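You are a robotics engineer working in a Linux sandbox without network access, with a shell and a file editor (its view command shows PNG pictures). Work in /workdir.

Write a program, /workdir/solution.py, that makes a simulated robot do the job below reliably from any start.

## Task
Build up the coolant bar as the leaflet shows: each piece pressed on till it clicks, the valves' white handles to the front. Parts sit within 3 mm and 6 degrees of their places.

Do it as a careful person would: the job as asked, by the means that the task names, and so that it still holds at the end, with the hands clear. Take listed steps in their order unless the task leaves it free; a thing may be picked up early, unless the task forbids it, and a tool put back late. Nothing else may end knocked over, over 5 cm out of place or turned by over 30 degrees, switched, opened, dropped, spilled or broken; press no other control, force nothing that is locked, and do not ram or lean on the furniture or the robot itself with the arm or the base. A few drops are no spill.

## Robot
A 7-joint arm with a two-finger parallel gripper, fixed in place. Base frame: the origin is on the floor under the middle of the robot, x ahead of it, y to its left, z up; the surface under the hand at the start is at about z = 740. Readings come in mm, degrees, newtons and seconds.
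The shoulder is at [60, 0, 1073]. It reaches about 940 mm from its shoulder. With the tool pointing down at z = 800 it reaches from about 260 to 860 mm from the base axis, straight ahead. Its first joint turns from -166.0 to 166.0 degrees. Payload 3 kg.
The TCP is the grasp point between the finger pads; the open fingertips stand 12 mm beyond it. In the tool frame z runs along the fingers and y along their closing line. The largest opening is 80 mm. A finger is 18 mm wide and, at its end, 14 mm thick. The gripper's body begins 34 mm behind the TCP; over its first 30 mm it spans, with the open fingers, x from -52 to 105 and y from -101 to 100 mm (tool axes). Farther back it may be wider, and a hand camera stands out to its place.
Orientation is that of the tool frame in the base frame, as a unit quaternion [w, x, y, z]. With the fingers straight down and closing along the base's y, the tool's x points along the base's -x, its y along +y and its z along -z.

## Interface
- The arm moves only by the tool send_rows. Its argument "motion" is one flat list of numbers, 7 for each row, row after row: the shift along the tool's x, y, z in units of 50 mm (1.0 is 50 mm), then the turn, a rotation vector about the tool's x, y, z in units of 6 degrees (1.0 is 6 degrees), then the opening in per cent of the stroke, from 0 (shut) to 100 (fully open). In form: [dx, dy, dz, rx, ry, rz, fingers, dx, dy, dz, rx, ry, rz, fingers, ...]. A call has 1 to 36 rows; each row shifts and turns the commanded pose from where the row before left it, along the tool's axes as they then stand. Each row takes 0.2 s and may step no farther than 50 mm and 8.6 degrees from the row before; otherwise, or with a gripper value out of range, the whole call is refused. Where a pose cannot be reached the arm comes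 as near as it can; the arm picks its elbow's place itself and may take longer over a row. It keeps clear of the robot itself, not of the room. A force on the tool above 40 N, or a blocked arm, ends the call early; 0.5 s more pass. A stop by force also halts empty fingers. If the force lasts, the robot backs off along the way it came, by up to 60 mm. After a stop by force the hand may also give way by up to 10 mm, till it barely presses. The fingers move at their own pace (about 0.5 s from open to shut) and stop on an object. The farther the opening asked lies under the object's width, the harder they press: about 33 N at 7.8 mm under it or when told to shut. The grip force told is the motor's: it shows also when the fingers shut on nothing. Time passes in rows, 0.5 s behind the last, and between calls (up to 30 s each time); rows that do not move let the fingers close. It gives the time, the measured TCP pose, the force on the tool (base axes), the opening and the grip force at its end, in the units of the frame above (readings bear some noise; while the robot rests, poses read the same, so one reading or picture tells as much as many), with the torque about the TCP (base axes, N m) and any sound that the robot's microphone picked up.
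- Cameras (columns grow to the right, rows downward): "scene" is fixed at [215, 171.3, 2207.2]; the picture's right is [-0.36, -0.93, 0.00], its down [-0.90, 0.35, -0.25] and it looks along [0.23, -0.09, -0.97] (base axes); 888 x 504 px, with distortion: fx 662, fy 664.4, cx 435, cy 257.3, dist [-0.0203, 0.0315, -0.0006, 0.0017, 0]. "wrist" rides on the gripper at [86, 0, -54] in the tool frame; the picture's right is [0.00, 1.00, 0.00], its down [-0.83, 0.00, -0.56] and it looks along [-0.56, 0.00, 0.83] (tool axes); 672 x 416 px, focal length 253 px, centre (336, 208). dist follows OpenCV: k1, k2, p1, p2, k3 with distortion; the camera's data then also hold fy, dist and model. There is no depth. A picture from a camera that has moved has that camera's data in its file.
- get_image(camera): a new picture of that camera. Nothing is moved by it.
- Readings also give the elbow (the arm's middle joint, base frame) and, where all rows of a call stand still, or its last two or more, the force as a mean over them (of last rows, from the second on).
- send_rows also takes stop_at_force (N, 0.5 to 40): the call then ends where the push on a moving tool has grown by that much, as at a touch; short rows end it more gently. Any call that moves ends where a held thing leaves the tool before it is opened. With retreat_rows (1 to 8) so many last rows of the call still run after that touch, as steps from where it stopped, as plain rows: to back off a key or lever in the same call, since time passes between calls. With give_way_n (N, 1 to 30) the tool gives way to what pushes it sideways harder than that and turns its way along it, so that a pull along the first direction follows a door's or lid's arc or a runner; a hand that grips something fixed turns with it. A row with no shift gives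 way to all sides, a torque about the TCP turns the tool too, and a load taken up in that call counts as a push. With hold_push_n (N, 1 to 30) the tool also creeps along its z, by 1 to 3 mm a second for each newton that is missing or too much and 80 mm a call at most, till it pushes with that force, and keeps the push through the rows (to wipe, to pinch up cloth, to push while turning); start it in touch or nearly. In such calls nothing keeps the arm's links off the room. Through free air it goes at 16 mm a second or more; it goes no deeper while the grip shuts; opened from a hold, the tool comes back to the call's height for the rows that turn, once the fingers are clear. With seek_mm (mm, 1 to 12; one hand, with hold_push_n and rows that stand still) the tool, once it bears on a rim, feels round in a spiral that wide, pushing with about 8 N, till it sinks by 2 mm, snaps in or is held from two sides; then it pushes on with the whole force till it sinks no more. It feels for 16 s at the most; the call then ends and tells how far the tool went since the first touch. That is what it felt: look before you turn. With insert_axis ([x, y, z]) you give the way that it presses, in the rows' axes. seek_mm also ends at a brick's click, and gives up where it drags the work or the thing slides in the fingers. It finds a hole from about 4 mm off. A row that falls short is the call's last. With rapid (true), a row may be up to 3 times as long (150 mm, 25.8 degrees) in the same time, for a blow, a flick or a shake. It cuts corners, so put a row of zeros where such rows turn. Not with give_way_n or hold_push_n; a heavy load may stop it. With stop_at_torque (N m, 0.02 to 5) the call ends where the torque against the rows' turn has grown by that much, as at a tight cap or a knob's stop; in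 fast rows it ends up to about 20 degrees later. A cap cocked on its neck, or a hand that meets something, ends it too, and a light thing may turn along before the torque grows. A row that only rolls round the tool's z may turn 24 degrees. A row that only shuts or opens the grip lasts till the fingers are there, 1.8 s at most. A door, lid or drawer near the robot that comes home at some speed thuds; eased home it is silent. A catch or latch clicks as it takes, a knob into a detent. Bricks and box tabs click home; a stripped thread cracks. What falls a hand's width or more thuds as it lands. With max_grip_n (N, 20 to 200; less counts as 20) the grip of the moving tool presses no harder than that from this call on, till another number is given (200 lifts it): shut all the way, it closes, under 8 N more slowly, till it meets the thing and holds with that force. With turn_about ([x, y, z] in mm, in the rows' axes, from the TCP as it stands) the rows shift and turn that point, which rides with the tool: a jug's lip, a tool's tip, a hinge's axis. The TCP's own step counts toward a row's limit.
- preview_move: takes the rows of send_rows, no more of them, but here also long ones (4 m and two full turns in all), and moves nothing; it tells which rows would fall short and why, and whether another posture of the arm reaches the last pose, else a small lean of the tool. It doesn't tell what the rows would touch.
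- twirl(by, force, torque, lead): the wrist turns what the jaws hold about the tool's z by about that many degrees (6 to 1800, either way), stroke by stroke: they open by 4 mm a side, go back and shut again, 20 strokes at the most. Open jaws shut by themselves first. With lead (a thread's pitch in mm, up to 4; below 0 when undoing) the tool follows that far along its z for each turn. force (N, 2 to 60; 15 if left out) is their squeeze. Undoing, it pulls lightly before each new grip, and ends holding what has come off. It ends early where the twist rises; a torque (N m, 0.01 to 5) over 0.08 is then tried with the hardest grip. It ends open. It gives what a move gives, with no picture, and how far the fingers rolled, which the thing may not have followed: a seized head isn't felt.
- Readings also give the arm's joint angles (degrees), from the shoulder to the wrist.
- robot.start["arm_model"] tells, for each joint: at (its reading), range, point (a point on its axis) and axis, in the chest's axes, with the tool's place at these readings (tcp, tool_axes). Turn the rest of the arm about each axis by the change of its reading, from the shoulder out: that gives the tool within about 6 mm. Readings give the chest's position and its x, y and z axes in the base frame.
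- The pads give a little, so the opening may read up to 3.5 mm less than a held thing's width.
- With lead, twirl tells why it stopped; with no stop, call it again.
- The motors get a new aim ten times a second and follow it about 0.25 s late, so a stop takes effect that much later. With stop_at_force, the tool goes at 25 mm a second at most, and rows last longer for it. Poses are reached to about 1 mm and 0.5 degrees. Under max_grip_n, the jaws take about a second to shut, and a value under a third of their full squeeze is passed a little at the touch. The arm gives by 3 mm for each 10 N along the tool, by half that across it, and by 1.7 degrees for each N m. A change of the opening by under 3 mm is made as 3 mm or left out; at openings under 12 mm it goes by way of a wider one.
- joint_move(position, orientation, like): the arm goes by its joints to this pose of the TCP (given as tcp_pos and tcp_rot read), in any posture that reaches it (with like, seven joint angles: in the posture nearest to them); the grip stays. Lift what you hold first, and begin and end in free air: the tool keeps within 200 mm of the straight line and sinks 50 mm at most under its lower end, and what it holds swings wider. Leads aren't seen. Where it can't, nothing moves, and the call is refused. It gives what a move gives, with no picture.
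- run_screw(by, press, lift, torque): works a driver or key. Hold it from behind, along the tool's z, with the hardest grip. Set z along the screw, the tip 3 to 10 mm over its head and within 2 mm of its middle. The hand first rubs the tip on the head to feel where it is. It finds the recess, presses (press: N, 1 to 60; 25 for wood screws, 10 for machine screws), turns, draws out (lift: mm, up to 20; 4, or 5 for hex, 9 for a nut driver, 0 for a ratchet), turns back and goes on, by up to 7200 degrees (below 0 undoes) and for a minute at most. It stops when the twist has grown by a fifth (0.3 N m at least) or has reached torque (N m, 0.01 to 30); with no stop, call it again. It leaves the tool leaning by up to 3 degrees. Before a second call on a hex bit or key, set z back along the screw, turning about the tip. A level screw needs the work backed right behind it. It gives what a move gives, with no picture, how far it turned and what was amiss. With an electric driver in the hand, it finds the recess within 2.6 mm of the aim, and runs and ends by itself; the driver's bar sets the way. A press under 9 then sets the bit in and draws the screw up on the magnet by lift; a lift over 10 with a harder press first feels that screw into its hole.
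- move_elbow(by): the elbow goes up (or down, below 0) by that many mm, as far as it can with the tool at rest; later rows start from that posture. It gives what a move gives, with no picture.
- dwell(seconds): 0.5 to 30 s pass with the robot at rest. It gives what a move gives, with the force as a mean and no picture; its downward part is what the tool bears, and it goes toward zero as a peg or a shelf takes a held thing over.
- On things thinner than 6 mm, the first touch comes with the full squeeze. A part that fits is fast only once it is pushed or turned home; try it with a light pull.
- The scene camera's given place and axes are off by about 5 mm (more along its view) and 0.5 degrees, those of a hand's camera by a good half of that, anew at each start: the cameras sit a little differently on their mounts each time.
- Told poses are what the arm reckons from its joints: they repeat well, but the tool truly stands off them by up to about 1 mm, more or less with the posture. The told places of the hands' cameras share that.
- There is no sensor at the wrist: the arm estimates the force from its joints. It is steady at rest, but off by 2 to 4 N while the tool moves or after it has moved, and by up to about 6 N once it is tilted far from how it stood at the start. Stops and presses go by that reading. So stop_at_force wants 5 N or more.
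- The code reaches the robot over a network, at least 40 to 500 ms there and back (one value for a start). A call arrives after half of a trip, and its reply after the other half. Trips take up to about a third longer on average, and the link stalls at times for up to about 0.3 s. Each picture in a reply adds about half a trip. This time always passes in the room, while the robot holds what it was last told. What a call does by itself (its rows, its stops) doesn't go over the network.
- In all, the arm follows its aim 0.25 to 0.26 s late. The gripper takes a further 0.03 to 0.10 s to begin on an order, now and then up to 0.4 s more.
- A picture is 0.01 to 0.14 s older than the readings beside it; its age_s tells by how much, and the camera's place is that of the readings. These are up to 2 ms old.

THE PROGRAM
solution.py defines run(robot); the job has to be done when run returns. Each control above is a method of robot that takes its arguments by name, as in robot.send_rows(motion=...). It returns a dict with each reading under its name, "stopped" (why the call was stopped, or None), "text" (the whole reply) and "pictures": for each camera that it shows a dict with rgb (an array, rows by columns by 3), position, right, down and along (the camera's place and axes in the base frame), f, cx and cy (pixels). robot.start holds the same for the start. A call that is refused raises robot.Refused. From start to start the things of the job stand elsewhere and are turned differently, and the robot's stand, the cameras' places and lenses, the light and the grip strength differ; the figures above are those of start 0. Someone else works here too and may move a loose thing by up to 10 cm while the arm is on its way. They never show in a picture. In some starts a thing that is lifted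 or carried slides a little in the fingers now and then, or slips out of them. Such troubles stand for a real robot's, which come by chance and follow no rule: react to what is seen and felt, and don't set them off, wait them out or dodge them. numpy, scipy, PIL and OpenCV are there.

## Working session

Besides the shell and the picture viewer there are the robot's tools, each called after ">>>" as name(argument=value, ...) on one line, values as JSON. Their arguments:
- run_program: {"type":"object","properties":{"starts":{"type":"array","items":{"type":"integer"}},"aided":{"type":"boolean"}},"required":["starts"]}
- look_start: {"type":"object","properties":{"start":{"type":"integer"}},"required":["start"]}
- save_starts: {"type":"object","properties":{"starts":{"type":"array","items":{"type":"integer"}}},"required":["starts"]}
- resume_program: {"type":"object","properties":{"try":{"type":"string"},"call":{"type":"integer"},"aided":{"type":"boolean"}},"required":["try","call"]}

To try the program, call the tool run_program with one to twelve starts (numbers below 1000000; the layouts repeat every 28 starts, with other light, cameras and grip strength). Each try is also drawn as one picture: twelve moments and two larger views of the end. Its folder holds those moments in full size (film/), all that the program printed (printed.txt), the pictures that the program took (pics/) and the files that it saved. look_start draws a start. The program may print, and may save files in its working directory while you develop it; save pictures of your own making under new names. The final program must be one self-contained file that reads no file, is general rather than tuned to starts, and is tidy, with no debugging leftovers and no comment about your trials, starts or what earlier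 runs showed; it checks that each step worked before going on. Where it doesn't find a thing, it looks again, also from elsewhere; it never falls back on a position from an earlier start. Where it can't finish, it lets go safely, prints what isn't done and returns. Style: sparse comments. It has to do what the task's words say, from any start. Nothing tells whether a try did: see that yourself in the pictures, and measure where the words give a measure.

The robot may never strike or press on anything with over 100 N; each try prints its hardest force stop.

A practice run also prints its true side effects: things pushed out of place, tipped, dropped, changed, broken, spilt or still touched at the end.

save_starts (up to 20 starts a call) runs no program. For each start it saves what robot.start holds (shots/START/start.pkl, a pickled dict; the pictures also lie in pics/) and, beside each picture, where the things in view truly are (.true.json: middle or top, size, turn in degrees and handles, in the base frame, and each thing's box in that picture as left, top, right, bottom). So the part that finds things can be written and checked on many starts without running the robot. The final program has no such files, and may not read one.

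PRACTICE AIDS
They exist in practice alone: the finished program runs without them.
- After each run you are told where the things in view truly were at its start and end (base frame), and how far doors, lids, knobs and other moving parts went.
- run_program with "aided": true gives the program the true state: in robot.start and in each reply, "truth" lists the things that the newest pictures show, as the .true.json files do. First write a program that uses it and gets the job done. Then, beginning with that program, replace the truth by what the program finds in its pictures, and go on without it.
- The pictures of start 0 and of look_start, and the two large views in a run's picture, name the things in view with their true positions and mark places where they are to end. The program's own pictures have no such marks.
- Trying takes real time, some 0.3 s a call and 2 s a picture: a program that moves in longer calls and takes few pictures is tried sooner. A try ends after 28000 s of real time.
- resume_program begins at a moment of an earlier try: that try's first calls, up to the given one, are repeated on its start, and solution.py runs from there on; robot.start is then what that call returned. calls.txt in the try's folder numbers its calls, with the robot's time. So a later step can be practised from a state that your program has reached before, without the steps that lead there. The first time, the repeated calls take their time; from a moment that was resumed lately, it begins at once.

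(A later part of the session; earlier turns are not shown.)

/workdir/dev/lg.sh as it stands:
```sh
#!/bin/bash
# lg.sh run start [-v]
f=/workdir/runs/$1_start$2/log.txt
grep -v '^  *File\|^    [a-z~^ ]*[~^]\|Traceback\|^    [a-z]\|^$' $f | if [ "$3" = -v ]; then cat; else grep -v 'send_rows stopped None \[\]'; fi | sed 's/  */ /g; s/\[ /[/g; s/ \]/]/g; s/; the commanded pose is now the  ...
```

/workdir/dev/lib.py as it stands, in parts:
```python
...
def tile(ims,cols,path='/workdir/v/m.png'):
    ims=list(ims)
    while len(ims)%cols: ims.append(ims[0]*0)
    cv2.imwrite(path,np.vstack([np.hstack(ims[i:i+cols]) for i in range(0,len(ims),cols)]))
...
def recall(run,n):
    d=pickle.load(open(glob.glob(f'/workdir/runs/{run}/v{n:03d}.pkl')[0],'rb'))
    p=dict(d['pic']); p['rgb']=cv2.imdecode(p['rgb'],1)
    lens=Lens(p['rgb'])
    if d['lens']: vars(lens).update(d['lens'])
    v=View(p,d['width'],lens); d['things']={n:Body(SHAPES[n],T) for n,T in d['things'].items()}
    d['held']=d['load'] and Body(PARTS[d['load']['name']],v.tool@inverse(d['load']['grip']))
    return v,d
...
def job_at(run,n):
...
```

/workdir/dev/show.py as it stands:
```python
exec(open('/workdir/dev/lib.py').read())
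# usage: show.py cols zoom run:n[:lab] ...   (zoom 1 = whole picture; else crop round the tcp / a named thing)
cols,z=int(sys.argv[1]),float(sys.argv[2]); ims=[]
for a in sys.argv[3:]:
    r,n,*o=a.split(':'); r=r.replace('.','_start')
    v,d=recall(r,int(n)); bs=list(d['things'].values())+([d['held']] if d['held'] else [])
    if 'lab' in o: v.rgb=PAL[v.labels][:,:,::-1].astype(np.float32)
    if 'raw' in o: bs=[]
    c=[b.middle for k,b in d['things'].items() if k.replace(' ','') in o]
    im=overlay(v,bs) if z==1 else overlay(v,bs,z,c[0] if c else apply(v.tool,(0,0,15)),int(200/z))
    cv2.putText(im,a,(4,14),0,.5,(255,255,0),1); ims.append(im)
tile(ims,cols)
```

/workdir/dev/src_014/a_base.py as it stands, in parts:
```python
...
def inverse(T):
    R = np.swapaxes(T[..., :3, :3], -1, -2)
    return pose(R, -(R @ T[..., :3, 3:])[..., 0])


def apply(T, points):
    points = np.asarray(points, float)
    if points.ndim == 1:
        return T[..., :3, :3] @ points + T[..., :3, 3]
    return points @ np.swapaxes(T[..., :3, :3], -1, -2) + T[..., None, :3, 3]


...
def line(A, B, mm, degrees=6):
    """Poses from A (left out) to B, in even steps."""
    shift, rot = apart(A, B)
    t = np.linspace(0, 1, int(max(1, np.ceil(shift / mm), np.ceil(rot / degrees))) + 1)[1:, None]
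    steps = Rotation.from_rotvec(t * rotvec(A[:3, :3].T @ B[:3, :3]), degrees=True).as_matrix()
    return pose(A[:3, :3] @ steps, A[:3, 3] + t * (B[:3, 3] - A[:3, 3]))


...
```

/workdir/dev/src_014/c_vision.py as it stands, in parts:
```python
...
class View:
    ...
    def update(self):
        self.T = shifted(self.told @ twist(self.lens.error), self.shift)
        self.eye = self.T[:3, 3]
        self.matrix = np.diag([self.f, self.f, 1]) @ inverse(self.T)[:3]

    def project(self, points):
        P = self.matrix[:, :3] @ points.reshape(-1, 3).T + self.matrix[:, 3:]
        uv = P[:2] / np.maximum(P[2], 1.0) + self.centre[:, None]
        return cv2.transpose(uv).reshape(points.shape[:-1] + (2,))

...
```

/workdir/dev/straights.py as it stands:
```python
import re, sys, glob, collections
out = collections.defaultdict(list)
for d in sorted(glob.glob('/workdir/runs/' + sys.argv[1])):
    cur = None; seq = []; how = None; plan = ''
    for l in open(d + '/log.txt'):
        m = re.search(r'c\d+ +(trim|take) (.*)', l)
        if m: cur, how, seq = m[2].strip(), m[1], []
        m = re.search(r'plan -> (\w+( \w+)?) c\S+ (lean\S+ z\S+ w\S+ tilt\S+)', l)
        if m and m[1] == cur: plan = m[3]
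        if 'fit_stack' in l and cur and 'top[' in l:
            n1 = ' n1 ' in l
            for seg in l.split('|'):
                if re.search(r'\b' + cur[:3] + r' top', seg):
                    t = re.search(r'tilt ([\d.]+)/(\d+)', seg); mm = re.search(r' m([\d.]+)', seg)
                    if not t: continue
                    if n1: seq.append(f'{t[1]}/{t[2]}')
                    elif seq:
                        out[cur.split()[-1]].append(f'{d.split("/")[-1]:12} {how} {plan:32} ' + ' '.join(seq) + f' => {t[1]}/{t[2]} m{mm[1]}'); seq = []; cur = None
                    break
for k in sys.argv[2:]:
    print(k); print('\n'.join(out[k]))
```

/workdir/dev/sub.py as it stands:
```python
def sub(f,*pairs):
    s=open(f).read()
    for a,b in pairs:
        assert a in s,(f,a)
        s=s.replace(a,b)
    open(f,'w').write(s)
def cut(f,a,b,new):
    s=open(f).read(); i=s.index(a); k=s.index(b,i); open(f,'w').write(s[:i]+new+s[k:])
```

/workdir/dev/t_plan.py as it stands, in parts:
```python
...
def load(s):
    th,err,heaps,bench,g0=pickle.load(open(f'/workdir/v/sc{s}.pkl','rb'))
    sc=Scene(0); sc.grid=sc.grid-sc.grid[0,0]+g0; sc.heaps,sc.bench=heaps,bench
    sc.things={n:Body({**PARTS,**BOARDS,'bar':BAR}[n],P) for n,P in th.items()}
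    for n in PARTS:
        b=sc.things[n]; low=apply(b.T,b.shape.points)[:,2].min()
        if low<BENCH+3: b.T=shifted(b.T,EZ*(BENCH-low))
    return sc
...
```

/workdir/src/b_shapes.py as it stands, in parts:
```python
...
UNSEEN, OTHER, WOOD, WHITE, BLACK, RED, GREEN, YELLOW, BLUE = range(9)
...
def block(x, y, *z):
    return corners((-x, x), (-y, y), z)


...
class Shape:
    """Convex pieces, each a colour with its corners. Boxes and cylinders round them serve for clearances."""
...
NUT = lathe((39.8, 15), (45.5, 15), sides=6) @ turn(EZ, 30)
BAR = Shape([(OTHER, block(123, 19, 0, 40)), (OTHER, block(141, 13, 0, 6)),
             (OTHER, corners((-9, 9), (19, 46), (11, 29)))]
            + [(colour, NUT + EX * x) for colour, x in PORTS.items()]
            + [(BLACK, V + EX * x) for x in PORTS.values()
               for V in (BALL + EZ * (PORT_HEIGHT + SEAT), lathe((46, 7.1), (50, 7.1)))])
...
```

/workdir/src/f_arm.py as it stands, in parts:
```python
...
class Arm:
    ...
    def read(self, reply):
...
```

```bash
cd /workdir && python3 dev/straights.py '019*' valve pipe | cut -c10-
```

```text
13  take lean90 z50 w19/30 tilt8          2.5/5 2.2/3 0.6/1 => 0.3/1 m35.9
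13  trim lean0 z31 w22/33 tilt0           1.8/1 0.5/2 => 1.6/2 m0.9
13  take lean-75 z52 w19/30 tilt18        1.5/0 0.6/1 => 1.5/1 m13.3
13  trim lean0 z31 w22/33 tilt1           1.8/1 0.5/1 => 1.6/1 m0.9
13  take lean-7 z31 w22/33 tilt8          1.0/1 0.3/0 => 0.7/0 m0.7
13  trim lean60 z32 w22/33 tilt65         1.1/1 => 1.0/1 m0.3
14  take lean0 z31 w22/33 tilt0           1.0/1 0.4/0 => 0.1/0 m0.5
14  take lean-53 z10 w25/36 tilt58        0.0/1 => 1.3/1 m13.3
14  trim lean0 z31 w22/33 tilt1           0.3/0 0.2/0 => 0.1/0 m0.4
14  take lean0 z31 w22/33 tilt0           0.1/0 0.1/0 => 0.3/0 m0.4
15  take lean0 z31 w22/33 tilt0           0.7/1 0.1/1 => 0.8/1 m0.4
15  take lean-53 z55 w19/30 tilt40        0.2/1 => 1.8/1 m1.3
15  trim lean0 z31 w22/33 tilt2           0.6/1 0.3/0 => 0.2/0 m0.7
15  take lean-53 z55 w19/30 tilt41        3.0/1 0.1/1 => 0.9/1 m2.6
15  trim lean0 z31 w22/33 tilt1           0.9/1 0.4/1 => 1.4/1 m0.8
15  trim lean-60 z32 w22/33 tilt60        4.2/1 0.7/4 => 3.8/4 m1.1
15  trim lean68 z30 w22/33 tilt71         1.0/1 1.5/1 0.1/1 => 1.2/1 m0.3
15  trim lean-60 z31 w22/33 tilt60        2.3/1 0.7/2 1.4/2 => 3.5/4 m1.0
15  trim lean68 z10 w25/36 tilt71         0.8/0 0.3/0 => 1.0/1 m0.3
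16  take lean0 z31 w22/33 tilt0           2.6/2 0.5/1 => 1.2/1 m0.7
16  take lean0 z31 w22/33 tilt0           1.4/1 0.3/0 => 0.4/0 m0.7
16  take lean0 z31 w22/33 tilt0           3.2/3 1.4/0 0.1/1 => 1.2/1 m0.7
16  trim lean60 z32 w22/33 tilt66         0.0/0 => 0.4/0 m0.2
17  take lean-7 z31 w22/33 tilt8          1.5/2 0.7/1 0.2/1 => 1.7/1 m0.9
17  take lean0 z31 w22/33 tilt0           1.1/1 0.3/0 => 0.1/0 m0.5
17  take lean0 z31 w22/33 tilt0           0.5/0 0.5/0 => 0.3/0 m0.9
2   take lean-41 z55 w19/30 tilt41        1.2/1 0.0/0 => 0.3/0 m0.9
2   take lean82 z7 w25/36 tilt30          0.8/0 0.3/0 => 0.8/1 m36.4
2   trim lean0 z31 w22/33 tilt1           0.4/0 => 0.7/0 m0.8
2   take lean-15 z34 w22/33 tilt15        1.8/1 0.2/1 => 1.2/1 m0.7
2   trim lean75 z29 w22/33 tilt75         2.7/1 3.7/2 2.2/2 => 1.2/1 m0.4
4   take lean-15 z31 w22/33 tilt15        0.3/2 => 1.5/2 m0.8
4   take lean-53 z12 w25/36 tilt40        2.0/2 0.2/0 => 0.4/1 m0.4
4   take lean-7 z31 w22/33 tilt8          3.1/1 0.9/1 0.1/2 => 2.7/2 m1.5
4   trim lean0 z31 w22/33 tilt3           0.3/0 0.4/1 0.4/0 => 0.4/0 m0.6
6   take lean90 z50 w19/30 tilt9          1.6/1 0.4/0 => 0.9/0 m45.0
6   trim lean0 z31 w22/33 tilt1           1.6/1 0.4/1 => 1.0/1 m0.8
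6   take lean-60 z54 w19/30 tilt33        3.3/1 0.8/1 0.2/2 => 2.1/2 m1.2
6   trim lean0 z31 w22/33 tilt2           1.0/1 0.2/1 => 0.6/1 m0.8
6   take lean0 z31 w22/33 tilt0           1.4/0 0.3/1 => 1.1/1 m0.6
6   trim lean-60 z31 w22/33 tilt60        2.4/0 => 0.1/0 m0.2

13  take lean-53 z33 w25/36 tilt37        1.7/1 1.9/0 1.7/0 => 0.2/0 m0.3
13  take lean-98 z48 w25/36 tilt11        1.2/1 2.1/1 => 0.9/1 m1.3
13  trim lean0 z74 w25/36 tilt1           0.4/1 0.5/0 => 0.1/0 m0.1
13  take lean0 z117 w25/36 tilt0          1.2/1 0.1/0 => 0.2/0 m0.4
14  take lean-82 z29 w25/36 tilt11        2.5/2 0.8/0 1.2/0 => 0.7/1 m0.7
14  take lean-53 z96 w19/30 tilt37        0.1/0 => 0.0/0 m0.2
14  take lean-7 z137 w19/30 tilt8         0.2/1 0.2/1 0.5/0 => 0.2/0 m0.4
15  take lean-53 z10 w25/36 tilt38        0.7/0 0.4/0 0.1/0 => 0.3/0 m0.4
15  take lean-68 z93 w19/30 tilt22        0.2/0 0.8/0 1.0/1 => 0.5/1 m1.0
15  take lean0 z117 w25/36 tilt0          0.2/0 0.2/0 0.3/0 => 0.3/0 m0.9
16  take lean-60 z52 w19/30 tilt31        0.5/0 0.4/0 => 0.3/0 m0.4
16  take lean-60 z32 w25/36 tilt30        0.3/1 => 1.1/1 m1.6
16  trim lean0 z74 w25/36 tilt1           0.5/0 => 0.4/0 m0.4
16  take lean0 z117 w25/36 tilt0          0.2/0 => 0.0/0 m0.2
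17  take lean-53 z33 w25/36 tilt37        1.2/0 0.8/0 0.7/1 => 0.2/0 m0.2
17  take lean98 z27 w25/36 tilt15         0.4/1 => 0.5/1 m0.9
17  take lean0 z117 w25/36 tilt0          0.6/1 0.2/0 0.2/0 => 0.1/0 m0.3
2   take lean-75 z50 w19/30 tilt15        1.1/0 0.6/0 0.9/1 => 0.5/1 m0.5
2   take lean90 z7 w25/36 tilt7           0.1/0 0.3/0 0.7/1 => 1.4/1 m2.3
2   trim lean0 z74 w25/36 tilt1           0.1/0 0.1/0 0.4/0 => 0.6/1 m0.8
2   take lean0 z117 w25/36 tilt0          0.4/0 0.3/0 0.3/0 => 0.1/0 m0.1
2   trim lean0 z117 w25/36 tilt1          0.2/0 => 0.1/0 m0.3
4   take lean-60 z32 w25/36 tilt30        0.0/1 => 0.5/0 m0.5
4   take lean-90 z28 w25/36 tilt0         0.7/0 0.2/0 => 0.4/0 m0.7
4   take lean-7 z137 w19/30 tilt8         0.5/0 0.3/0 => 0.4/0 m0.7
6   take lean-53 z10 w25/31 tilt38        0.3/1 0.2/1 0.4/1 => 0.9/1 m0.7
6   take lean-60 z32 w25/36 tilt30        0.4/2 0.1/1 0.8/1 => 0.2/0 m0.3
6   take lean0 z117 w25/36 tilt0          0.2/0 0.1/0 0.3/0 => 0.4/0 m0.7
6   trim lean-53 z116 w25/36 tilt52       0.6/0 0.1/1 => 0.4/1 m0.5
```

```bash
cd /workdir && for s in 4 6 14; do echo "== $s"; dev/lg.sh 019 $s | grep -E 'relocate|push|loosen|TROUBLE| take |park|mount|shove' | cut -c1-130 | awk '{$2=""; print}' | tr '\n' ';' | cut -c1-3500; echo; done
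```

```text
== 4
98  relocate fan;98  loosen ['fan'];98  relocate fan;98  push fan;98  shove -> top False open 80 [481.7 434.3 756.4] to [382.5 501.8 756.4] tilt 0 2s;138  shove -> top False open 80 [481.8 434. 755.] to [383.1 502.2 755.] tilt 0 2s;209  relocate fan;209  take fan;245  park;260  relocate rose;260  loosen ['rose'];260  relocate rose;260  push rose;260  shove -> top False open 0 [597.1 393.1 764.5] to [627.1 392.1 764.5] tilt 15 2s;275  shove -> top False open 80 [645.8 391.7 762.9] to [675.8 390.5 762.9] tilt 15 3s;344  relocate rose;344  take rose;384  park;406  take cap;440  mount;489  take red valve;512  mount;562  take green valve;586  mount;643  take yellow valve;668  mount;777  take short pipe;802  mount;809  mount TROUBLE a move was refused: it found no way there; nothing moved;813  park;882  take short pipe;924  mount;979  take medium pipe;1008  mount;1064  take long pipe;1098  mount;1153  take fan;1187  mount;1247  take rose;1276  mount;1329  take jet;1355  mount;

== 6
92  relocate fan;92  loosen ['fan'];92  relocate fan;92  push fan;92  shove -> top False open 80 [434.6 -516.3 768.5] to [509.5 -512.6 768.5] tilt 0 1s;130  shove -> top False open 80 [434.4 -515.8 767.] to [524.3 -511.7 767.] tilt 0 2s;191  take cap;231  mount;269  take red valve;289  mount;384  take green valve;405  mount;485  take yellow valve;507  mount;547  take short pipe;570  mount;620  take medium pipe;635  take TROUBLE something has been moved;685  take medium pipe;718  mount;761  take long pipe;791  mount;894  take fan;918  mount;1082  take rose;1110  mount;1152  take jet;1180  mount;

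== 14
91  relocate jet;91  take jet;143  park;159  take cap;186  mount;240  take red valve;265  mount;315  take green valve;339  mount;433  take yellow valve;459  mount;512  take short pipe;524  take TROUBLE something has been moved;570  relocate short pipe;570  loosen ['short pipe'];570  relocate short pipe;570  push short pipe;570  shove -> top False open 0 [644.9 501.8 759.7] to [724. 392.4 759.7] tilt 15 3s;606  shove -> top False open 0 [645.3 501.2 759.9] to [724.5 391.9 759.9] tilt 15 3s;678  take short pipe;716  mount;775  take medium pipe;801  mount;853  take long pipe;886  mount;944  take fan;969  mount;1198  take rose;1229  mount;1280  take jet;1309  mount;
```

```bash
cd /workdir && cat src/d_scene.py
```

```text
# ---------------------------------------------------------------- finding things

CELL = 4.0
SUPPORTS = (BENCH, BENCH + 12)
RESTING = {"cap": (0, 90, 180), "valve": (0, 93), "pipe": (0, 90), "jet": (0, 105), "fan": (0, 104, 180),
           "rose": (0, 82, 180)}


def kind(name):
    return name.split()[-1]


def keyed(name):
    return kind(name) in ("valve", "fan")


def bench_heading(picture):
    """Roughly where the bench lies, from the fixed camera's picture."""
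    radius, bearing = np.meshgrid(np.arange(250, 1100, 10.0), np.arange(-150, 150, 1.0))
    spots = level(bearing) * radius[..., None]
    P = (spots + BENCH * EZ - picture["position"]) @ np.array([picture[k] for k in ("right", "down", "along")]).T
    a, b, _ = chroma(sample(picture["rgb"], P[..., :2] / P[..., 2:] * picture["f"] + (picture["cx"], picture["cy"])))
    wood = ndimage.binary_opening((a > 0.09) & (b > 0.11), iterations=2)
    if wood.sum() < 300:
        return heading(np.asarray(picture["along"]))
    moments = cv2.moments(cv2.convexHull(spots[wood][:, :2].astype(np.float32)))
    return heading(np.array([moments["m10"], moments["m01"]]))


def laid(shape, R, spot, support):
    """Pose of a shape with its middle over a spot and its lowest point on a support."""
    return pose(R, np.r_[spot[:2] - (R @ shape.middle)[:2], support - (shape.points @ R[2]).min()])


def resting(name, propped=False):
    """Orientations in which a part comes to rest, on its own or propped against something."""
    found = []
    for tilt in RESTING[kind(name)] + (25, 50, 72, 125, 150, 180) * propped:
        upright = tilt % 180 == 0
        spins = (17, 163) if kind(name) == "valve" and not upright else (0, 90) if name == "fan" and propped else (0,)
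        yaws = np.arange(0, 360, 15) if not upright else (0, 60, 120) if name == "fan" else (0,)
        lie = turn(EX if name == "fan" else EY, tilt)
        found += [turn(EZ, yaw) @ lie @ turn(EZ, spin) for spin in spins for yaw in yaws]
    return np.array(found)


def probes(shape):
    """Points that fill a shape, and points just outside its sides and ends."""
    steps = np.arange(-26, 27, 2.5)
    grid = corners(steps, steps, np.arange(-6, shape.length + 7, 2.5))
    d = shape.distances(grid)[:, [colour == shape.colour for colour, _ in shape.pieces]].min(1)
    pick = np.random.default_rng(0).permutation
    return pick(grid[d < -1.5])[:90], pick(grid[(d > 4) & (d < 7)])[:70]


PROBES = {name: probes(shape) for name, shape in PARTS.items()}


def heap(mask, height, face=None):
    """An obstacle over some cells: their distance map, its top, and a plane that it stays behind."""
    return ndimage.distance_transform_edt(~mask) * CELL - CELL, BENCH + height, face


def leaflet_face(spots):
    """The plane of the leaning leaflet, if these cells end toward the robot in an edge as long as its foot."""
    rim = cv2.approxPolyDP(cv2.convexHull(spots[:, :2].astype(np.float32)), 10, True)[:, 0]
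    for a, b in zip(rim, np.roll(rim, 1, 0)):
        normal = level(heading(b - a) + 90)
        normal *= -np.sign(normal[:2] @ a)
        edge = (spots @ normal).max()
        if 370 < np.linalg.norm(b - a) < 460 and normal[:2] @ unit(a + b) < -0.8 and edge < normal[:2] @ a + 20:
            return np.r_[normal + 0.42 * EZ, -edge - 6 - 0.42 * BENCH] / np.hypot(1, 0.42)
    return None


class Scene:
    """What stands on the bench."""

    def __init__(self, bearing):
        self.centre_on(bearing)
        self.things = {}
        self.mounted = set()
        self.bench = np.ones(self.grid.shape[:2], bool)
        self.heaps = [heap(self.bench, 275)]

    def centre_on(self, bearing):
        steps = np.arange(-860, 860, CELL)
        self.grid = np.stack(np.meshgrid(steps, steps, [0.0], indexing="ij"), -1)[:, :, 0] + 650 * level(bearing)

    def others(self, *names):
        return [body for name, body in self.things.items() if name not in names]

    def space(self, name):
        """For each cell, how far it is to the bench's edge or to anything but this part."""
        return ndimage.distance_transform_edt(self.bench & ~self.footprint(self.others(name), 0)) * CELL

    def cell(self, points):
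        index = np.round((points[..., :2] - self.grid[0, 0, :2]) / CELL).astype(int)
        return tuple(np.moveaxis(np.clip(index, 0, len(self.grid) - 1), -1, 0))

    def plane(self, views, height):
        return np.array([view.at(self.grid + height * EZ) for view in views])

    def footprint(self, bodies, margin):
        canvas = np.zeros(self.bench.shape, np.uint8)
        for body in bodies:
            paint(canvas, [(apply(body.T, V) - self.grid[0, 0])[:, 1::-1] / CELL for _, V in body.shape.pieces])
        return grown(canvas, int(margin / CELL))

    def find_bar(self, views):
        labels = self.plane(views, BENCH + 45)
        seen = np.maximum((labels != UNSEEN).sum(0), 2)
        votes = {c: ndimage.gaussian_filter((labels == c).sum(0) / seen, 2.0) for c in PORTS}
        spots = self.grid[votes[RED] > 0.08]
        yaws = np.arange(0, 360, 1.0)
        places = {c: spots[:, None] + level(yaws) * (x - PORTS[RED]) for c, x in PORTS.items()}
        scores = np.prod([votes[c][self.cell(places[c])] + 0.01 for c in PORTS], 0)
        if scores.size == 0 or scores.max() < 1e-4:
            return False
        i, k = np.unravel_index(scores.argmax(), scores.shape)
        bar = Body(BAR, pose(turn(EZ, yaws[k]), spots[i] - level(yaws[k]) * PORTS[RED] + BENCH * EZ))
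        if adjust(views, [flat(bar, 0.5)], reaches=(8, 6, 4, 3, 2, 2), calibrate=True)[0] < 0.35:
            return False
        self.things["bar"] = bar
        return True

    def find_boards(self, views):
        top = self.plane(views, BENCH + 12)
        bare = (top == WOOD).any(0)
        white = (top == WHITE).sum(0) / np.maximum((top != UNSEEN).sum(0), 1)
        inner = np.where(bare, -1.0, white) * ~self.footprint([self.things["bar"]], 4)
        outer = (self.plane(views, BENCH) == WOOD).any(0) * 1.0
        inner, outer = (image[::2, ::2].astype(np.float32) for image in (inner, outer))
        window = corners(*[np.arange(-18, 19) * 2 * CELL] * 2, (0,))
        for name, shape in BOARDS.items():
            self.things.pop(name, None)
            scores = []
            for yaw in range(0, 180, 4):
                d = (np.abs(window @ turn(EZ, yaw))[:, :2] - shape.halves[0, :2]).max(1).reshape(37, 37)
                fill, rim = d < -3, (d > 3) & (d < 16)
                score = cv2.filter2D(inner, -1, fill / fill.sum()) + cv2.filter2D(outer, -1, rim / rim.sum())
                scores.append((score.max(), yaw, score.argmax()))
            score, yaw, index = max(scores)
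            if score < 1.2:
                continue
            spot = self.grid[::2, ::2].reshape(-1, 3)[index] + BENCH * EZ
            tries = [Body(shape, pose(turn(EZ, yaw + quarter), spot)) for quarter in (0, 90)]
            shares = [adjust(views, [flat(body)], self.others(), (8, 6, 4, 2, 2)) for body in tries]
            self.things[name] = tries[int(np.argmax(shares))]
            inner[self.footprint([self.things[name]], 0)[::2, ::2]] = -1

    def find_heaps(self, views):
        """Marks the bench top, and on it whatever is neither part nor board: tall things and low ones."""
        labels = self.plane(views, BENCH)
        bare = (labels == WOOD).any(0)
        regions, _ = ndimage.label(ndimage.binary_opening(bare, iterations=2))
        largest = regions == np.bincount(regions[regions > 0]).argmax()
        bare &= grown(largest, 4)
        self.bench = ~grown(paint(np.zeros(bare.shape, np.uint8), [np.argwhere(largest)[:, ::-1]]) == 0, 4)
        covered = ~bare & (labels != UNSEEN).any(0) & ~self.footprint(self.others(), 8)
        pale = ndimage.binary_closing((labels == WHITE).any(0), iterations=4)
        far = np.linalg.norm(self.grid, axis=-1) > 480
        tall = ndimage.binary_opening(covered & pale & far, np.ones((13, 13)))
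        tall = ndimage.binary_fill_holes(ndimage.binary_dilation(tall, iterations=8, mask=covered))
        low = ndimage.binary_opening(covered & self.bench & ~tall, np.ones((2, 2)))
        regions, count = ndimage.label(tall & self.bench)
        self.bench &= ~tall & (np.linalg.norm(self.grid, axis=-1) < 1080)
        self.heaps = []
        for region in (regions == i + 1 for i in range(count)):
            face = leaflet_face(self.grid[region])
            if face is not None:
                self.heaps.append(heap(region, 275, face))
                tall &= ~grown(region, 6)
        self.heaps += [heap(mask, height) for mask, height in ((tall, 275), (low, 22)) if mask.any()]

    def evidence(self, view, colour, point, others):
        """For each pixel: +1 if it shows the colour, -1 if it rules the colour out, else 0."""
        labels = view.labels
        weights = (labels == colour).astype(np.float32) - ((labels == WOOD) | (labels == WHITE))
        return weights * ~grown(view.clutter(point, 120, (BLACK, RED, GREEN, YELLOW, BLUE), others), 1)

    def clusters(self, views, colour, others):
        """Groups of bench cells over which the views agree on a colour."""
        hits = np.zeros(self.bench.shape, bool)
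        for height in (752, 764, 778):
            labels = self.plane(views, height)
            yes, no = (labels == colour).sum(0), np.isin(labels, (WOOD, WHITE)).sum(0)
            hits |= (yes >= min(2, len(views))) & ((labels == WOOD).sum(0) <= yes // 3) & (no <= yes)
        fixed = [body for body in others if body.shape is BAR or body.shape.colour == colour]
        hits &= self.bench & ~self.footprint(fixed, 0)
        regions, count = ndimage.label(grown(hits, 2))
        groups = [self.grid[hits & (regions == i + 1)] for i in range(count)]
        return sorted((spots for spots in groups if 6 <= len(spots) < 1500), key=len, reverse=True)[:12]

    def guesses(self, names, views, spots, weights, propped):
        """For each part, the resting poses that best fill what is seen over a group of cells."""
        low = np.r_[spots.min(0)[:2] - 20, BENCH]
        high = np.r_[spots.max(0)[:2] + 20, BENCH + 20 + max(PARTS[name].length for name in names)]
        axes = [np.arange(a, b, 2.5) for a, b in zip(low, high)]
        voxels = np.stack(np.meshgrid(*axes, indexing="ij"), -1)
        votes = np.array([sample(w, view.project(voxels).reshape(len(voxels), -1, 2), False)
                          for view, w in zip(views, weights)]).reshape((-1,) + voxels.shape[:3])
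        field = np.pad((votes.sum(0) - (votes < 0).sum(0)) / np.maximum((votes != 0).sum(0), 2), 1, constant_values=-2)
        field = np.maximum(field, -1)

        def read(points):
            index = np.clip(np.round((points - low) / 2.5).astype(int) + 1, 0, np.array(field.shape) - 1)
            return field[index[..., 0], index[..., 1], index[..., 2]]

        for name in names:
            shape, (fill, rim) = PARTS[name], PROBES[name]
            poses, scores = [], []
            for R, support in itertools.product(resting(name, propped), SUPPORTS):
                T = laid(shape, R, np.zeros(2), support)
                good = spots[read(spots + apply(T, shape.middle)) > -0.3]
                if len(good):
                    score = (read(good[:, None] + apply(T, fill)).mean(1)
                             - 0.5 * np.maximum(read(good[:, None] + apply(T, rim)), 0).mean(1))
                    poses.append(shifted(T, good[score.argmax()]))
                    scores.append(score.max())
            kept = []
            for i in np.argsort(scores)[::-1]:
                if scores[i] < max(-0.05, max(scores) - 0.4):
                    break
                body, upright = Body(shape, poses[i]), abs(poses[i][2, 2]) > 0.9
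                if (upright or len(kept) < 5) and all(
                        angle(body.T[:3, 2], k.T[:3, 2]) > 25 or np.linalg.norm(body.middle - k.middle) > 15
                        for k in kept):
                    kept.append(body)
                    yield scores[i] + 0.1 * upright, name, Body(shape, poses[i])

    def pixels(self, body, views, weights, colour):
        """The evidence under a body's silhouette, and the pixels that it claims."""
        gain, claimed = np.zeros(2), []
        for i, (view, w) in enumerate(zip(views, weights)):
            index = np.flatnonzero(view.silhouette(body, colour))
            values = w.ravel()[index]
            gain += (values > 0).sum(), (values < 0).sum()
            claimed.append(index[values > 0] + i * w.size)
        return gain, np.concatenate(claimed)

    def refine(self, name, body, views, others):
        adjust(views, [free(body)], others, (5, 4, 3))
        starts, fits = [body.T], []
        if keyed(name):
            spin(body, views)
            starts += [body.T] * int(apart(body.T, starts[0])[1] > 8)
        for body.T in starts:
            fits.append((adjust(views, [free(body, 4, 12)], others, (4, 3, 2, 2))[0], body.T))
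        share, body.T = max(fits, key=lambda fit: fit[0])
        return share

    def find_parts(self, names, views, near=None, propped=False):
        """Looks for parts of one colour, anywhere or near a point. Those that aren't seen are struck off."""
        colour, others = PARTS[names[0]].colour, self.others(*names)
        options = {name: [(0.0, None, np.zeros(0, int))] for name in names}
        guesses = []
        for spots in self.clusters(views, colour, others):
            if near is None or np.linalg.norm((spots - near)[:, :2], axis=1).min() < 30:
                weights = [self.evidence(view, colour, spots.mean(0) + (BENCH + 15) * EZ, others) for view in views]
                guesses += [guess + (weights,) for guess in self.guesses(names, views, spots, weights, propped)]
        for name in names:
            ranked = sorted((guess for guess in guesses if guess[1] == name), key=lambda guess: -guess[0])[:7]
            if near is not None and name in self.things:
                weights = [self.evidence(view, colour, near, others) for view in views]
                ranked.insert(0, (1.0, name, Body(PARTS[name], self.things[name].T), weights))
            for score, _, body, weights in ranked:
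                if len(options[name]) > 3 and score < ranked[1][0] - 0.3:
                    break
                share = self.refine(name, body, views, others)
                (yes, no), claimed = self.pixels(body, views, weights, colour)
                sunk = BENCH - apply(body.T, body.shape.points)[:, 2].min()
                if yes > 1.2 * no and share > 0.45 and -30 < sunk < 5:
                    favour = 1.3 if name == "cap" and body.T[2, 2] > 0.85 else 1
                    options[name].append(((yes - no) * share * favour, body, claimed))
        options = list(options.values())
        total = np.zeros([len(found) for found in options])
        for i, found in enumerate(options):
            total += np.expand_dims([o[0] for o in found], [a for a in range(len(names)) if a != i])
            for k in range(i):
                shared = [[len(np.intersect1d(a[2], b[2], True)) for b in found] for a in options[k]]
                total -= 1.5 * np.expand_dims(shared, [a for a in range(len(names)) if a not in (i, k)])
        for name, found, choice in zip(names, options, np.unravel_index(total.argmax(), total.shape)):
            self.things.pop(name, None)
            if found[choice][1] is not None:
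                self.things[name] = found[choice][1]

    def rested(self, name, T, eye=None):
        """The nearest pose in which a part rests by itself, on the same line of sight if an eye is given."""
        shape, up, ups = PARTS[name], T[2, :3], resting(name)[:, 2]
        if kind(name) != "valve":
            ups = ups @ turn(EZ, 180 * (up[1] < 0) if name == "fan" else heading(-up)).T
        R, middle = swing(T[:3, :3] @ ups[angle(ups, up).argmin()], EZ) @ T[:3, :3], apply(T, shape.middle)
        below = np.array([[*middle[:2], BENCH + 6]])
        on_board = any(self.things[n].distance(below)[0] < 0 for n in BOARDS if n in self.things)
        T = laid(shape, R, middle, SUPPORTS[on_board])
        ray = -EZ if eye is None else unit(middle - eye)
        return shifted(T, (apply(T, shape.middle) - middle)[2] * ray * (1, 1, 0) / min(ray[2], -0.5))

    def find_close(self, name, views):
        """Fits a loose part again. Pictures from one side hardly show its height, so resting poses are favoured."""
        known, others = self.things[name], self.others(name)

        def fit(T, favour):
            body = Body(known.shape, T)
            return adjust(views, [flat(body, 0.1)], others)[0] + favour, body

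        rest = self.rested(name, known.T)
        sure = np.linalg.norm(apply(rest - known.T, known.shape.points), axis=1).max() < 4
        fits = [fit(rest if sure else known.T, 0.15)]
        if fits[0][0] < 0.9:
            self.find_parts([name], views, known.middle)
            if name in self.things:
                T = self.things.pop(name).T
                fits += [fit(self.rested(name, T, views[-1].eye), 0.1), fit(T, 0)]
        share, body = max(fits, key=lambda found: found[0])
        if share > 0.55:
            self.things[name] = body

    def disturbed(self, view, point):
        """Whether a loose thing near a point is no longer where it was."""
        for name, body in self.things.items():
            if name == "bar" or name in self.mounted or np.linalg.norm(body.middle - point) > 130 + body.shape.span:
                continue
            if name in BOARDS:
                top = corners(*[np.linspace(6 - half, half - 6, 12) for half in body.shape.halves[0, :2]], (12,))
                labels = view.at(apply(body.T, top)[None])
                gone, there = (labels == WOOD).sum(), (labels == WHITE).sum() / 6
            else:
                weights = self.evidence(view, body.shape.colour, body.middle, self.others(name))
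                votes = sample(weights, view.project(apply(body.T, PROBES[name][0])[None]), False)
                gone, there = (votes < 0).sum() / 2, (votes > 0).sum()
            if gone > max(there, 12):
                return True
        return False

    def find_all(self, views):
        """Everything but the bar and what is mounted on it. Returns the parts that weren't found."""
        loose = [name for name in PARTS if name not in self.mounted]
        for name in loose:
            self.things.pop(name, None)
        self.find_boards(views)
        self.find_heaps(views)
        for colour in (RED, GREEN, YELLOW, BLUE, BLACK):
            names = [name for name in loose if PARTS[name].colour == colour]
            if names:
                self.find_parts(names, views)
        for name in loose:
            body = self.things.get(name)
            if body is None:
                self.find_parts([name], views, propped=True)
            elif min(o.distance(apply(body.T, body.shape.points)).min() for o in self.others(name, *BOARDS)) < 15:
                self.find_parts([name], views, body.middle)
        self.find_heaps(views)
        return [name for name in loose if name not in self.things]


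def filling(name, poses, views):
    """How well a part fills its colour in the pictures, at each of these poses."""
    colour, (fill, rim), scores = PARTS[name].colour, PROBES[name], np.zeros(len(poses))
    for view in views:
        inner, outer = view.at(apply(poses, fill)), view.at(apply(poses, rim))
        scores += ((inner == colour) * 1.0 - np.isin(inner, (WOOD, WHITE))).mean(1) - 0.3 * (outer == colour).mean(1)
    return scores


def spin(body, views):
    """Turns a valve or the fan about its axis to where the pictures show its handle or blade."""
    shape = body.shape
    turns = body.T @ pose(turn(EZ, np.arange(0, 360, 6.0)))
    scores = np.zeros(len(turns))
    for view in views:
        if shape.colour == BLUE:
            labels = view.at(apply(turns, corners((-15, -11, 11, 15), (0,), (36, 40, 43))))
            scores += ((labels == BLUE) * 1.0 - np.isin(labels, (WOOD, WHITE))).sum(1)
            continue
        inner = apply(turns, corners((-1.5, 1.5), (-26, -23, -20), (20, 24, 28, 32, 35)))
        rim = apply(turns, np.r_[corners((-3, 3), (-28.4,), (19, 25, 31, 37)), corners((-3, 3), (-25, -19), (16.5, 38.8))])
        core = view.silhouette(body, shape.colour)
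        labels, over = view.at(inner), sample(core.view(np.uint8), view.project(inner), False) > 0
        facing = (turns[:, :3, 1] @ unit(body.middle - view.eye) > 0)[:, None]
        scores += np.where(over, facing * ((labels == WHITE) * 1.0 - (labels == shape.colour)), -1.0 * (labels == WOOD)).sum(1)
        slope = np.hypot(*np.gradient(np.log(view.rgb.mean(-1) + 10)))
        contrast = (np.minimum(slope / 0.05, 1) - 0.5) * ~grown(core, 2) * (view.labels != UNSEEN)
        scores += 2 * sample(contrast.astype(np.float32), view.project(rim)).sum(1)
    body.T = turns[ndimage.gaussian_filter1d(scores, 2, mode="wrap").argmax()]
```

```bash
cd /workdir && python3 - <<'EOF'
import json,glob
f=sorted(glob.glob('shots/0/pics/*scene*.true.json'))[0]
for t in json.load(open(f)): print({k:v for k,v in t.items() if k!='box'})
EOF
dev/lg.sh 019 16 | grep -B8 -A3 'met something' | cut -c1-200
```

```text
 980 c705 fit_stack -> v117 n2 sh[92 99 95] shift[-0.1 0.2 -0.1] 
 980 c705 fit_stack -> v117 n2 sh[87 99 94] shift[-0.1 0.3 -0.2] 
 980 c705 fit_stack -> v117 n2 sh[86 99 94] shift[-0.1 0.3 -0.2] yel top[-0. 0.] lean[-0.1 0.] yaw-2 r0.3 m0.6 err [-0. 0.9 0.2] tilt 0.1/0 yaw -0 | med top[0.2 -0.2] lean[0.2 -0.1] r-0.6 m0.1 err [0.
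 980 c705 plan -> jet c7.3(0.9,2.1) lean-53 z10 w25/31 tilt52 6s
 980 c705 take jet
 996 c713 watch -> v119 err [-0.6 0.6 -0.1] tilt 105.0/105
 996 c713 plan -> jet c4.8(0.7,1.9) lean-60 z10 w25/31 tilt45 2s
 1005 c718 send_rows stopped stopped in row 5: the force on the tool changed by as much as was asked; the commanded pose now lies on the row's line, as far along as the tool got [] [564.6 285.3 761.2]
 1005 c718 take TROUBLE the fingers met something on their way to the jet
 1005 c718 recover 
 1005 c718 withdraw 
 1008 c719 survey 
 1050 c750 survey -> v125 eye [-2.6 -0.9 1.4 16.5 -9.4 -0.8] missing [] 6s
 1050 c750 plan -> jet c7.8(0.6,1.6) lean-82 z12 w25/36 tilt22 3s
 1050 c750 take jet
 1064 c756 watch -> v127 err [-0.2 0.3 -0.1] tilt 105.0/105
 1064 c756 plan -> jet c7.8(1.3,2.4) lean-90 z7 w25/31 tilt15 3s
 1073 c761 send_rows stopped stopped in row 5: the force on the tool changed by as much as was asked; the commanded pose now lies on the row's line, as far along as the tool got [] [562.1 286.8 762.6]
 1073 c761 take TROUBLE the fingers met something on their way to the jet
 1073 c761 recover 
 1073 c761 withdraw 
 1077 c762 survey Traceback (most recent call last):
  File "<stdin>", line 3, in <module>
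AttributeError: 'str' object has no attribute 'items'
```

```bash
cd /workdir && python3 - <<'EOF'
import json,glob
f=sorted(glob.glob('shots/0/pics/*scene*.true.json'))[0]
d=json.load(open(f)); print(d.keys())
for k,v in d.items():
    if isinstance(v,list):
        for t in v: print({k:v for k,v in t.items() if k!='box'})
EOF
python3 dev/show.py 2 2 019.16:119:jet 019.16:127:jet 019.16:119:jet:raw 019.16:127:jet:raw; cat dev/lib.py | head -60
```

```text
dict_keys(['time_s', 'things'])
{'name': 'blanking cap', 'centre': [696.0, 179.0, 752.0], 'size': [26.0, 26.0, 24.0], 'yaw': -42.0, 'tilt': 0, 'foot_top_z': [740.0, 764.0]}
{'name': 'red valve', 'centre': [638.0, 367.0, 781.0], 'size': [26.0, 42.0, 57.0], 'yaw': -77.0, 'tilt': 0, 'foot_top_z': [752.0, 809.0]}
{'name': 'green valve', 'centre': [480.0, 258.0, 750.0], 'size': [26.0, 42.0, 57.0], 'yaw': 73.0, 'tilt': 93, 'foot_top_z': [730.0, 769.0]}
{'name': 'yellow valve', 'centre': [655.0, 291.0, 781.0], 'size': [26.0, 42.0, 57.0], 'yaw': -65.0, 'tilt': 0, 'foot_top_z': [752.0, 809.0]}
{'name': 'long jointed pipe', 'centre': [705.0, -330.0, 823.0], 'size': [26.0, 26.0, 141.0], 'yaw': -82.0, 'tilt': 0, 'foot_top_z': [752.0, 893.0]}
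{'name': 'short jointed pipe', 'centre': [797.0, -378.0, 753.0], 'size': [26.0, 26.0, 55.0], 'yaw': -61.0, 'tilt': 91, 'foot_top_z': [734.0, 771.0]}
{'name': 'medium jointed pipe', 'centre': [632.0, 31.0, 789.0], 'size': [26.0, 26.0, 98.0], 'yaw': 129.0, 'tilt': 0, 'foot_top_z': [740.0, 838.0]}
{'name': 'jet nozzle', 'centre': [730.0, 2.0, 749.0], 'size': [26.0, 26.0, 50.0], 'yaw': 16.0, 'tilt': 105, 'foot_top_z': [726.0, 773.0]}
{'name': 'fan nozzle', 'centre': [562.0, -346.0, 750.0], 'size': [42.0, 26.0, 46.0], 'yaw': 105.0, 'tilt': 104, 'foot_top_z': [732.0, 768.0]}
{'name': 'rose nozzle', 'centre': [690.0, -174.0, 759.0], 'size': [34.0, 34.0, 38.0], 'yaw': 39.0, 'tilt': 0, 'foot_top_z': [740.0, 778.0]}
{'name': 'pipe board', 'centre': [666.0, -335.0, 751.0], 'size': [200.0, 150.0, 23.0], 'yaw': -82.0, 'tilt': 0, 'foot_top_z': [740.0, 763.0]}
import glob,pickle,time,sys
for f in sorted(glob.glob('/workdir/src/[a-y]_*.py')): exec(compile(open(f).read(),f,'exec'))
np.set_printoptions(precision=1,suppress=True,linewidth=170)
def survey_data(s):
    f=glob.glob(f'/workdir/runs/0[01][09]_start{s}/shots.pkl')[0]
    S=pickle.load(open(f,'rb')); T={}
    for o in S:
        for t in o['truth']: T.setdefault(t['name'],t)
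    return S,T
SURVEYED=[0,1,2,3,4,5,6,7,8,9,10,11,12,14,17]
PAL=np.array([(60,0,60),(255,0,255),(90,130,170),(255,255,255),(0,0,0),(0,0,255),(0,200,0),(0,255,255),(255,80,0)],np.uint8)
def tile(ims,cols,path='/workdir/v/m.png'):
    ims=list(ims)
    while len(ims)%cols: ims.append(ims[0]*0)
    cv2.imwrite(path,np.vstack([np.hstack(ims[i:i+cols]) for i in range(0,len(ims),cols)]))
def overlay(view,bodies,z=1,centre=None,half=None):
    im=view.rgb[:,:,::-1].clip(0,255).astype(np.uint8); o=np.zeros(2)
    if centre is not None:
        c=view.project(centre).round(); im=cv2.getRectSubPix(im,(2*half+1,2*half+1),tuple(map(float,c))); o=c-half
    im=cv2.resize(im,None,fx=z,fy=z,interpolation=cv2.INTER_CUBIC)
    for b in bodies:
        for p in outline(view,b)[1]:
            q=((p-o+.5)*z-.5).round().astype(int)
            if abs(q).max()<5000: cv2.circle(im,tuple(map(int,q)),int(z>3),(255,0,255),-1)
    return im
SHAPES={**PARTS,**BOARDS,'bar':BAR}
def recall(run,n):
    d=pickle.load(open(glob.glob(f'/workdir/runs/{run}/v{n:03d}.pkl')[0],'rb'))
    p=dict(d['pic']); p['rgb']=cv2.imdecode(p['rgb'],1)
    lens=Lens(p['rgb'])
    if d['lens']: vars(lens).update(d['lens'])
    v=View(p,d['width'],lens); d['things']={n:Body(SHAPES[n],T) for n,T in d['things'].items()}
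    d['held']=d['load'] and Body(PARTS[d['load']['name']],v.tool@inverse(d['load']['grip']))
    return v,d
class Stub:
    pass
def job_at(run,n):
    v,d=recall(run,n); j=Job.__new__(Job); j.scene=Scene(0); j.lens=v.lens
    try:
        s=pickle.load(open(glob.glob(f'/workdir/runs/{run}/scene.pkl')[0],'rb')); j.scene.grid=j.scene.grid-j.scene.grid[0,0]+s['g0']; j.scene.heaps,j.scene.bench=s['heaps'],s['bench']
    except Exception as e: print('no scene')
    j.things=j.scene.things; j.things.update(d['things']); j.mounted=j.scene.mounted; j.mounted|=d['mounted']
    j.arm=Stub(); j.arm.q=d['q']; j.arm.width=d['width']; j.arm.T=tool_pose(d['q']); j.planner=Planner(j.scene,j.arm); j.load=d['load'] and Load(**d['load'])
    j.shunned={n:[] for n in PARTS}
    return j,v,d
```

View /workdir/v/m.png

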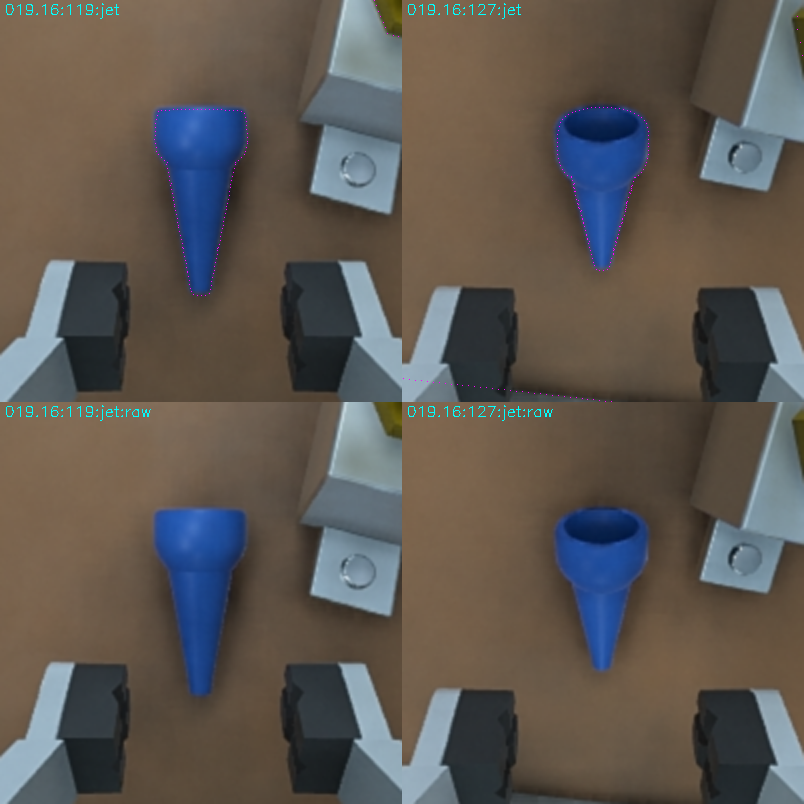

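```bash
cd /workdir && cat > dev/t_bar.py <<'EOF'
exec(open('/workdir/dev/lib.py').read())
ims=[]
for n in (118,119,126,127):
    v,d=recall('019_start16',n); bar=d['things']['bar']
    end=max((apply(bar.T,(s*125,0,20)) for s in (1,-1)),key=lambda p:-np.linalg.norm(p-d['things']['jet'].middle))
    c=v.project(end).round(); h=70; z=4
    im=cv2.getRectSubPix(v.rgb[:,:,::-1].clip(0,255).astype(np.uint8),(2*h+1,2*h+1),tuple(map(float,c))); im=cv2.resize(im,None,fx=z,fy=z,interpolation=cv2.INTER_CUBIC)
    for col,V in BAR.pieces[:3]:
        X=apply(bar.T,V); uv=((v.project(X)-(c-h)+.5)*z-.5).round().astype(int)
        for i in range(8):
            for k in range(i):
                if (V[i]!=V[k]).sum()==1: cv2.line(im,tuple(map(int,uv[i])),tuple(map(int,uv[k])),(255,0,255),1)
    ims.append(im)
tile(ims,2)
j,v,d=job_at('019_start16',119)
print(apply(inverse(j.things['bar'].T),np.array([[564.6,285.3,761.2],[562.1,286.8,762.6]])), apply(inverse(j.things['bar'].T),j.things['jet'].middle))
EOF
OMP_NUM_THREADS=1 python3 dev/t_bar.py; sed -n '712,720p' runs/019_start16/calls.txt | cut -c1-300
```

```text
[[147.6 -44.6  21.2]
 [144.8 -45.3  22.6]] [157.8 -41.3   9.2]
712 996.2 s send_rows
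713 996.3 s get_image
714 999.7 s send_rows
715 1001.0 s send_rows
716 1001.8 s send_rows
717 1002.6 s send_rows
718 1004.6 s send_rows
719 1008.2 s send_rows
720 1009.6 s send_rows
```

View /workdir/v/m.png

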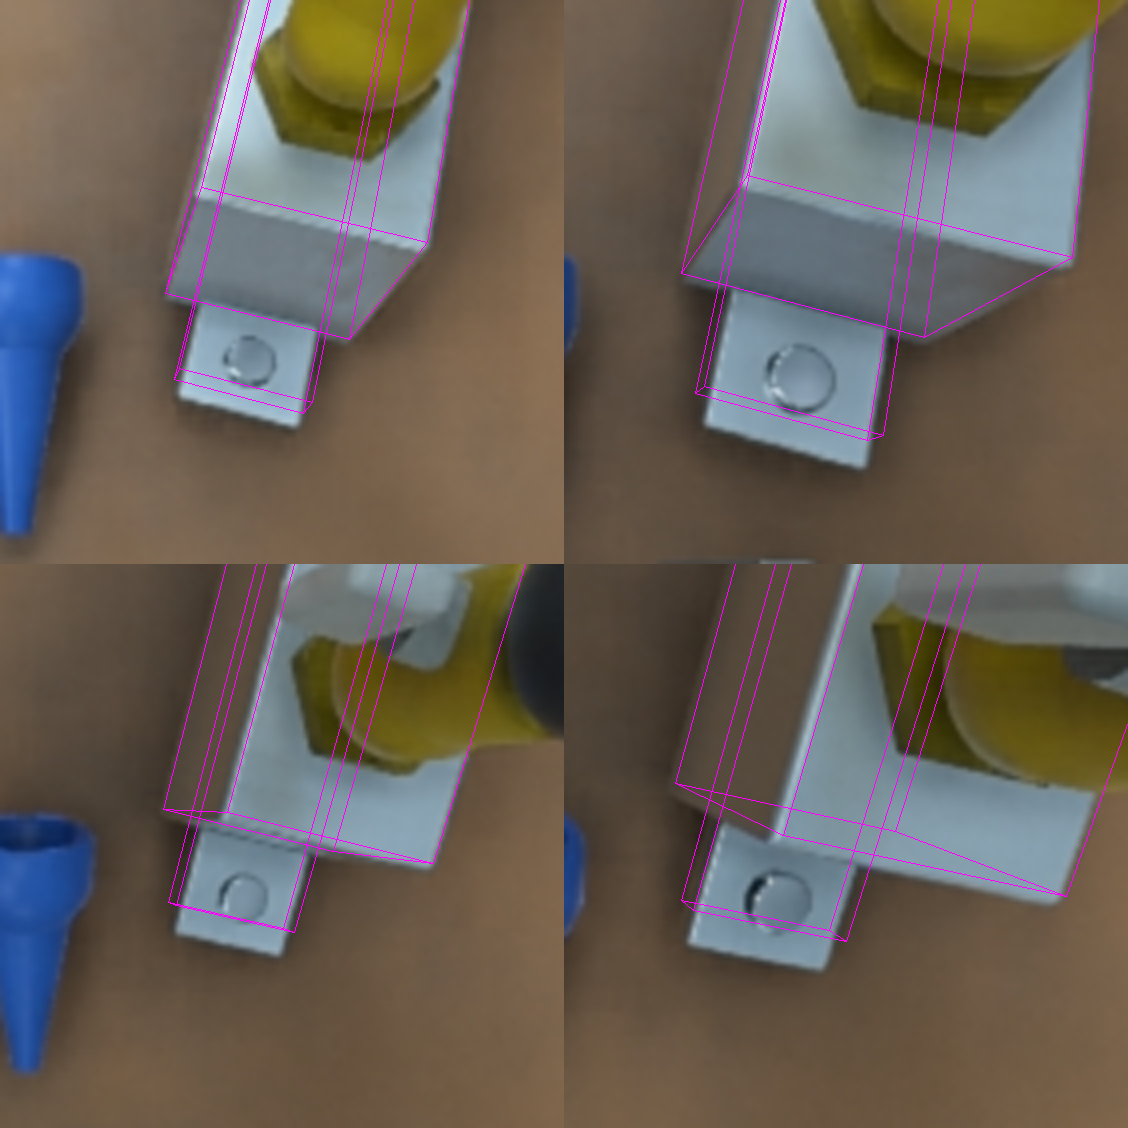

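```bash
cd /workdir && python3 - <<'EOF'
import sys; sys.path.insert(0,'dev')
from sub import sub
sub('src/b_shapes.py',("BAR = Shape([(OTHER, block(123, 19, 0, 40)), (OTHER, block(141, 13, 0, 6)),","BAR = Shape([(OTHER, block(125, 20, 0, 40)), (OTHER, block(148, 12.5, 0, 8)),"))
EOF
cat > dev/t_bar.py <<'EOF'
exec(open('/workdir/dev/lib.py').read())
ims=[]
for run,n,p,h,z in [('019_start16',127,(135,0,10),70,4),('019_start16',8,(-125,0,20),47,6),('019_start16',10,(125,0,20),47,6),('019_start16',8,(0,30,20),47,6),('019_start16',10,(0,30,20),47,6),('019_start16',11,(0,30,20),47,6)]:
    v,d=recall(run,n); bar=recall(run,30)[1]['things']['bar']; v.lens.error=recall(run,30)[0].lens.error; v.update()
    c=v.project(apply(bar.T,p)).round()
    im=cv2.getRectSubPix(v.rgb[:,:,::-1].clip(0,255).astype(np.uint8),(2*h+1,2*h+1),tuple(map(float,c))); im=cv2.resize(im,None,fx=z,fy=z,interpolation=cv2.INTER_CUBIC)
    for col,V in BAR.pieces[:3]:
        X=apply(bar.T,V); uv=((v.project(X)-(c-h)+.5)*z-.5).round().astype(int)
        for i in range(8):
            for k in range(i):
                if (V[i]!=V[k]).sum()==1: cv2.line(im,tuple(map(int,uv[i])),tuple(map(int,uv[k])),(255,0,255),1)
    ims.append(cv2.resize(im,(420,420),interpolation=cv2.INTER_AREA))
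tile(ims,3)
EOF
OMP_NUM_THREADS=1 python3 dev/t_bar.py
```

```text
(no output)
```

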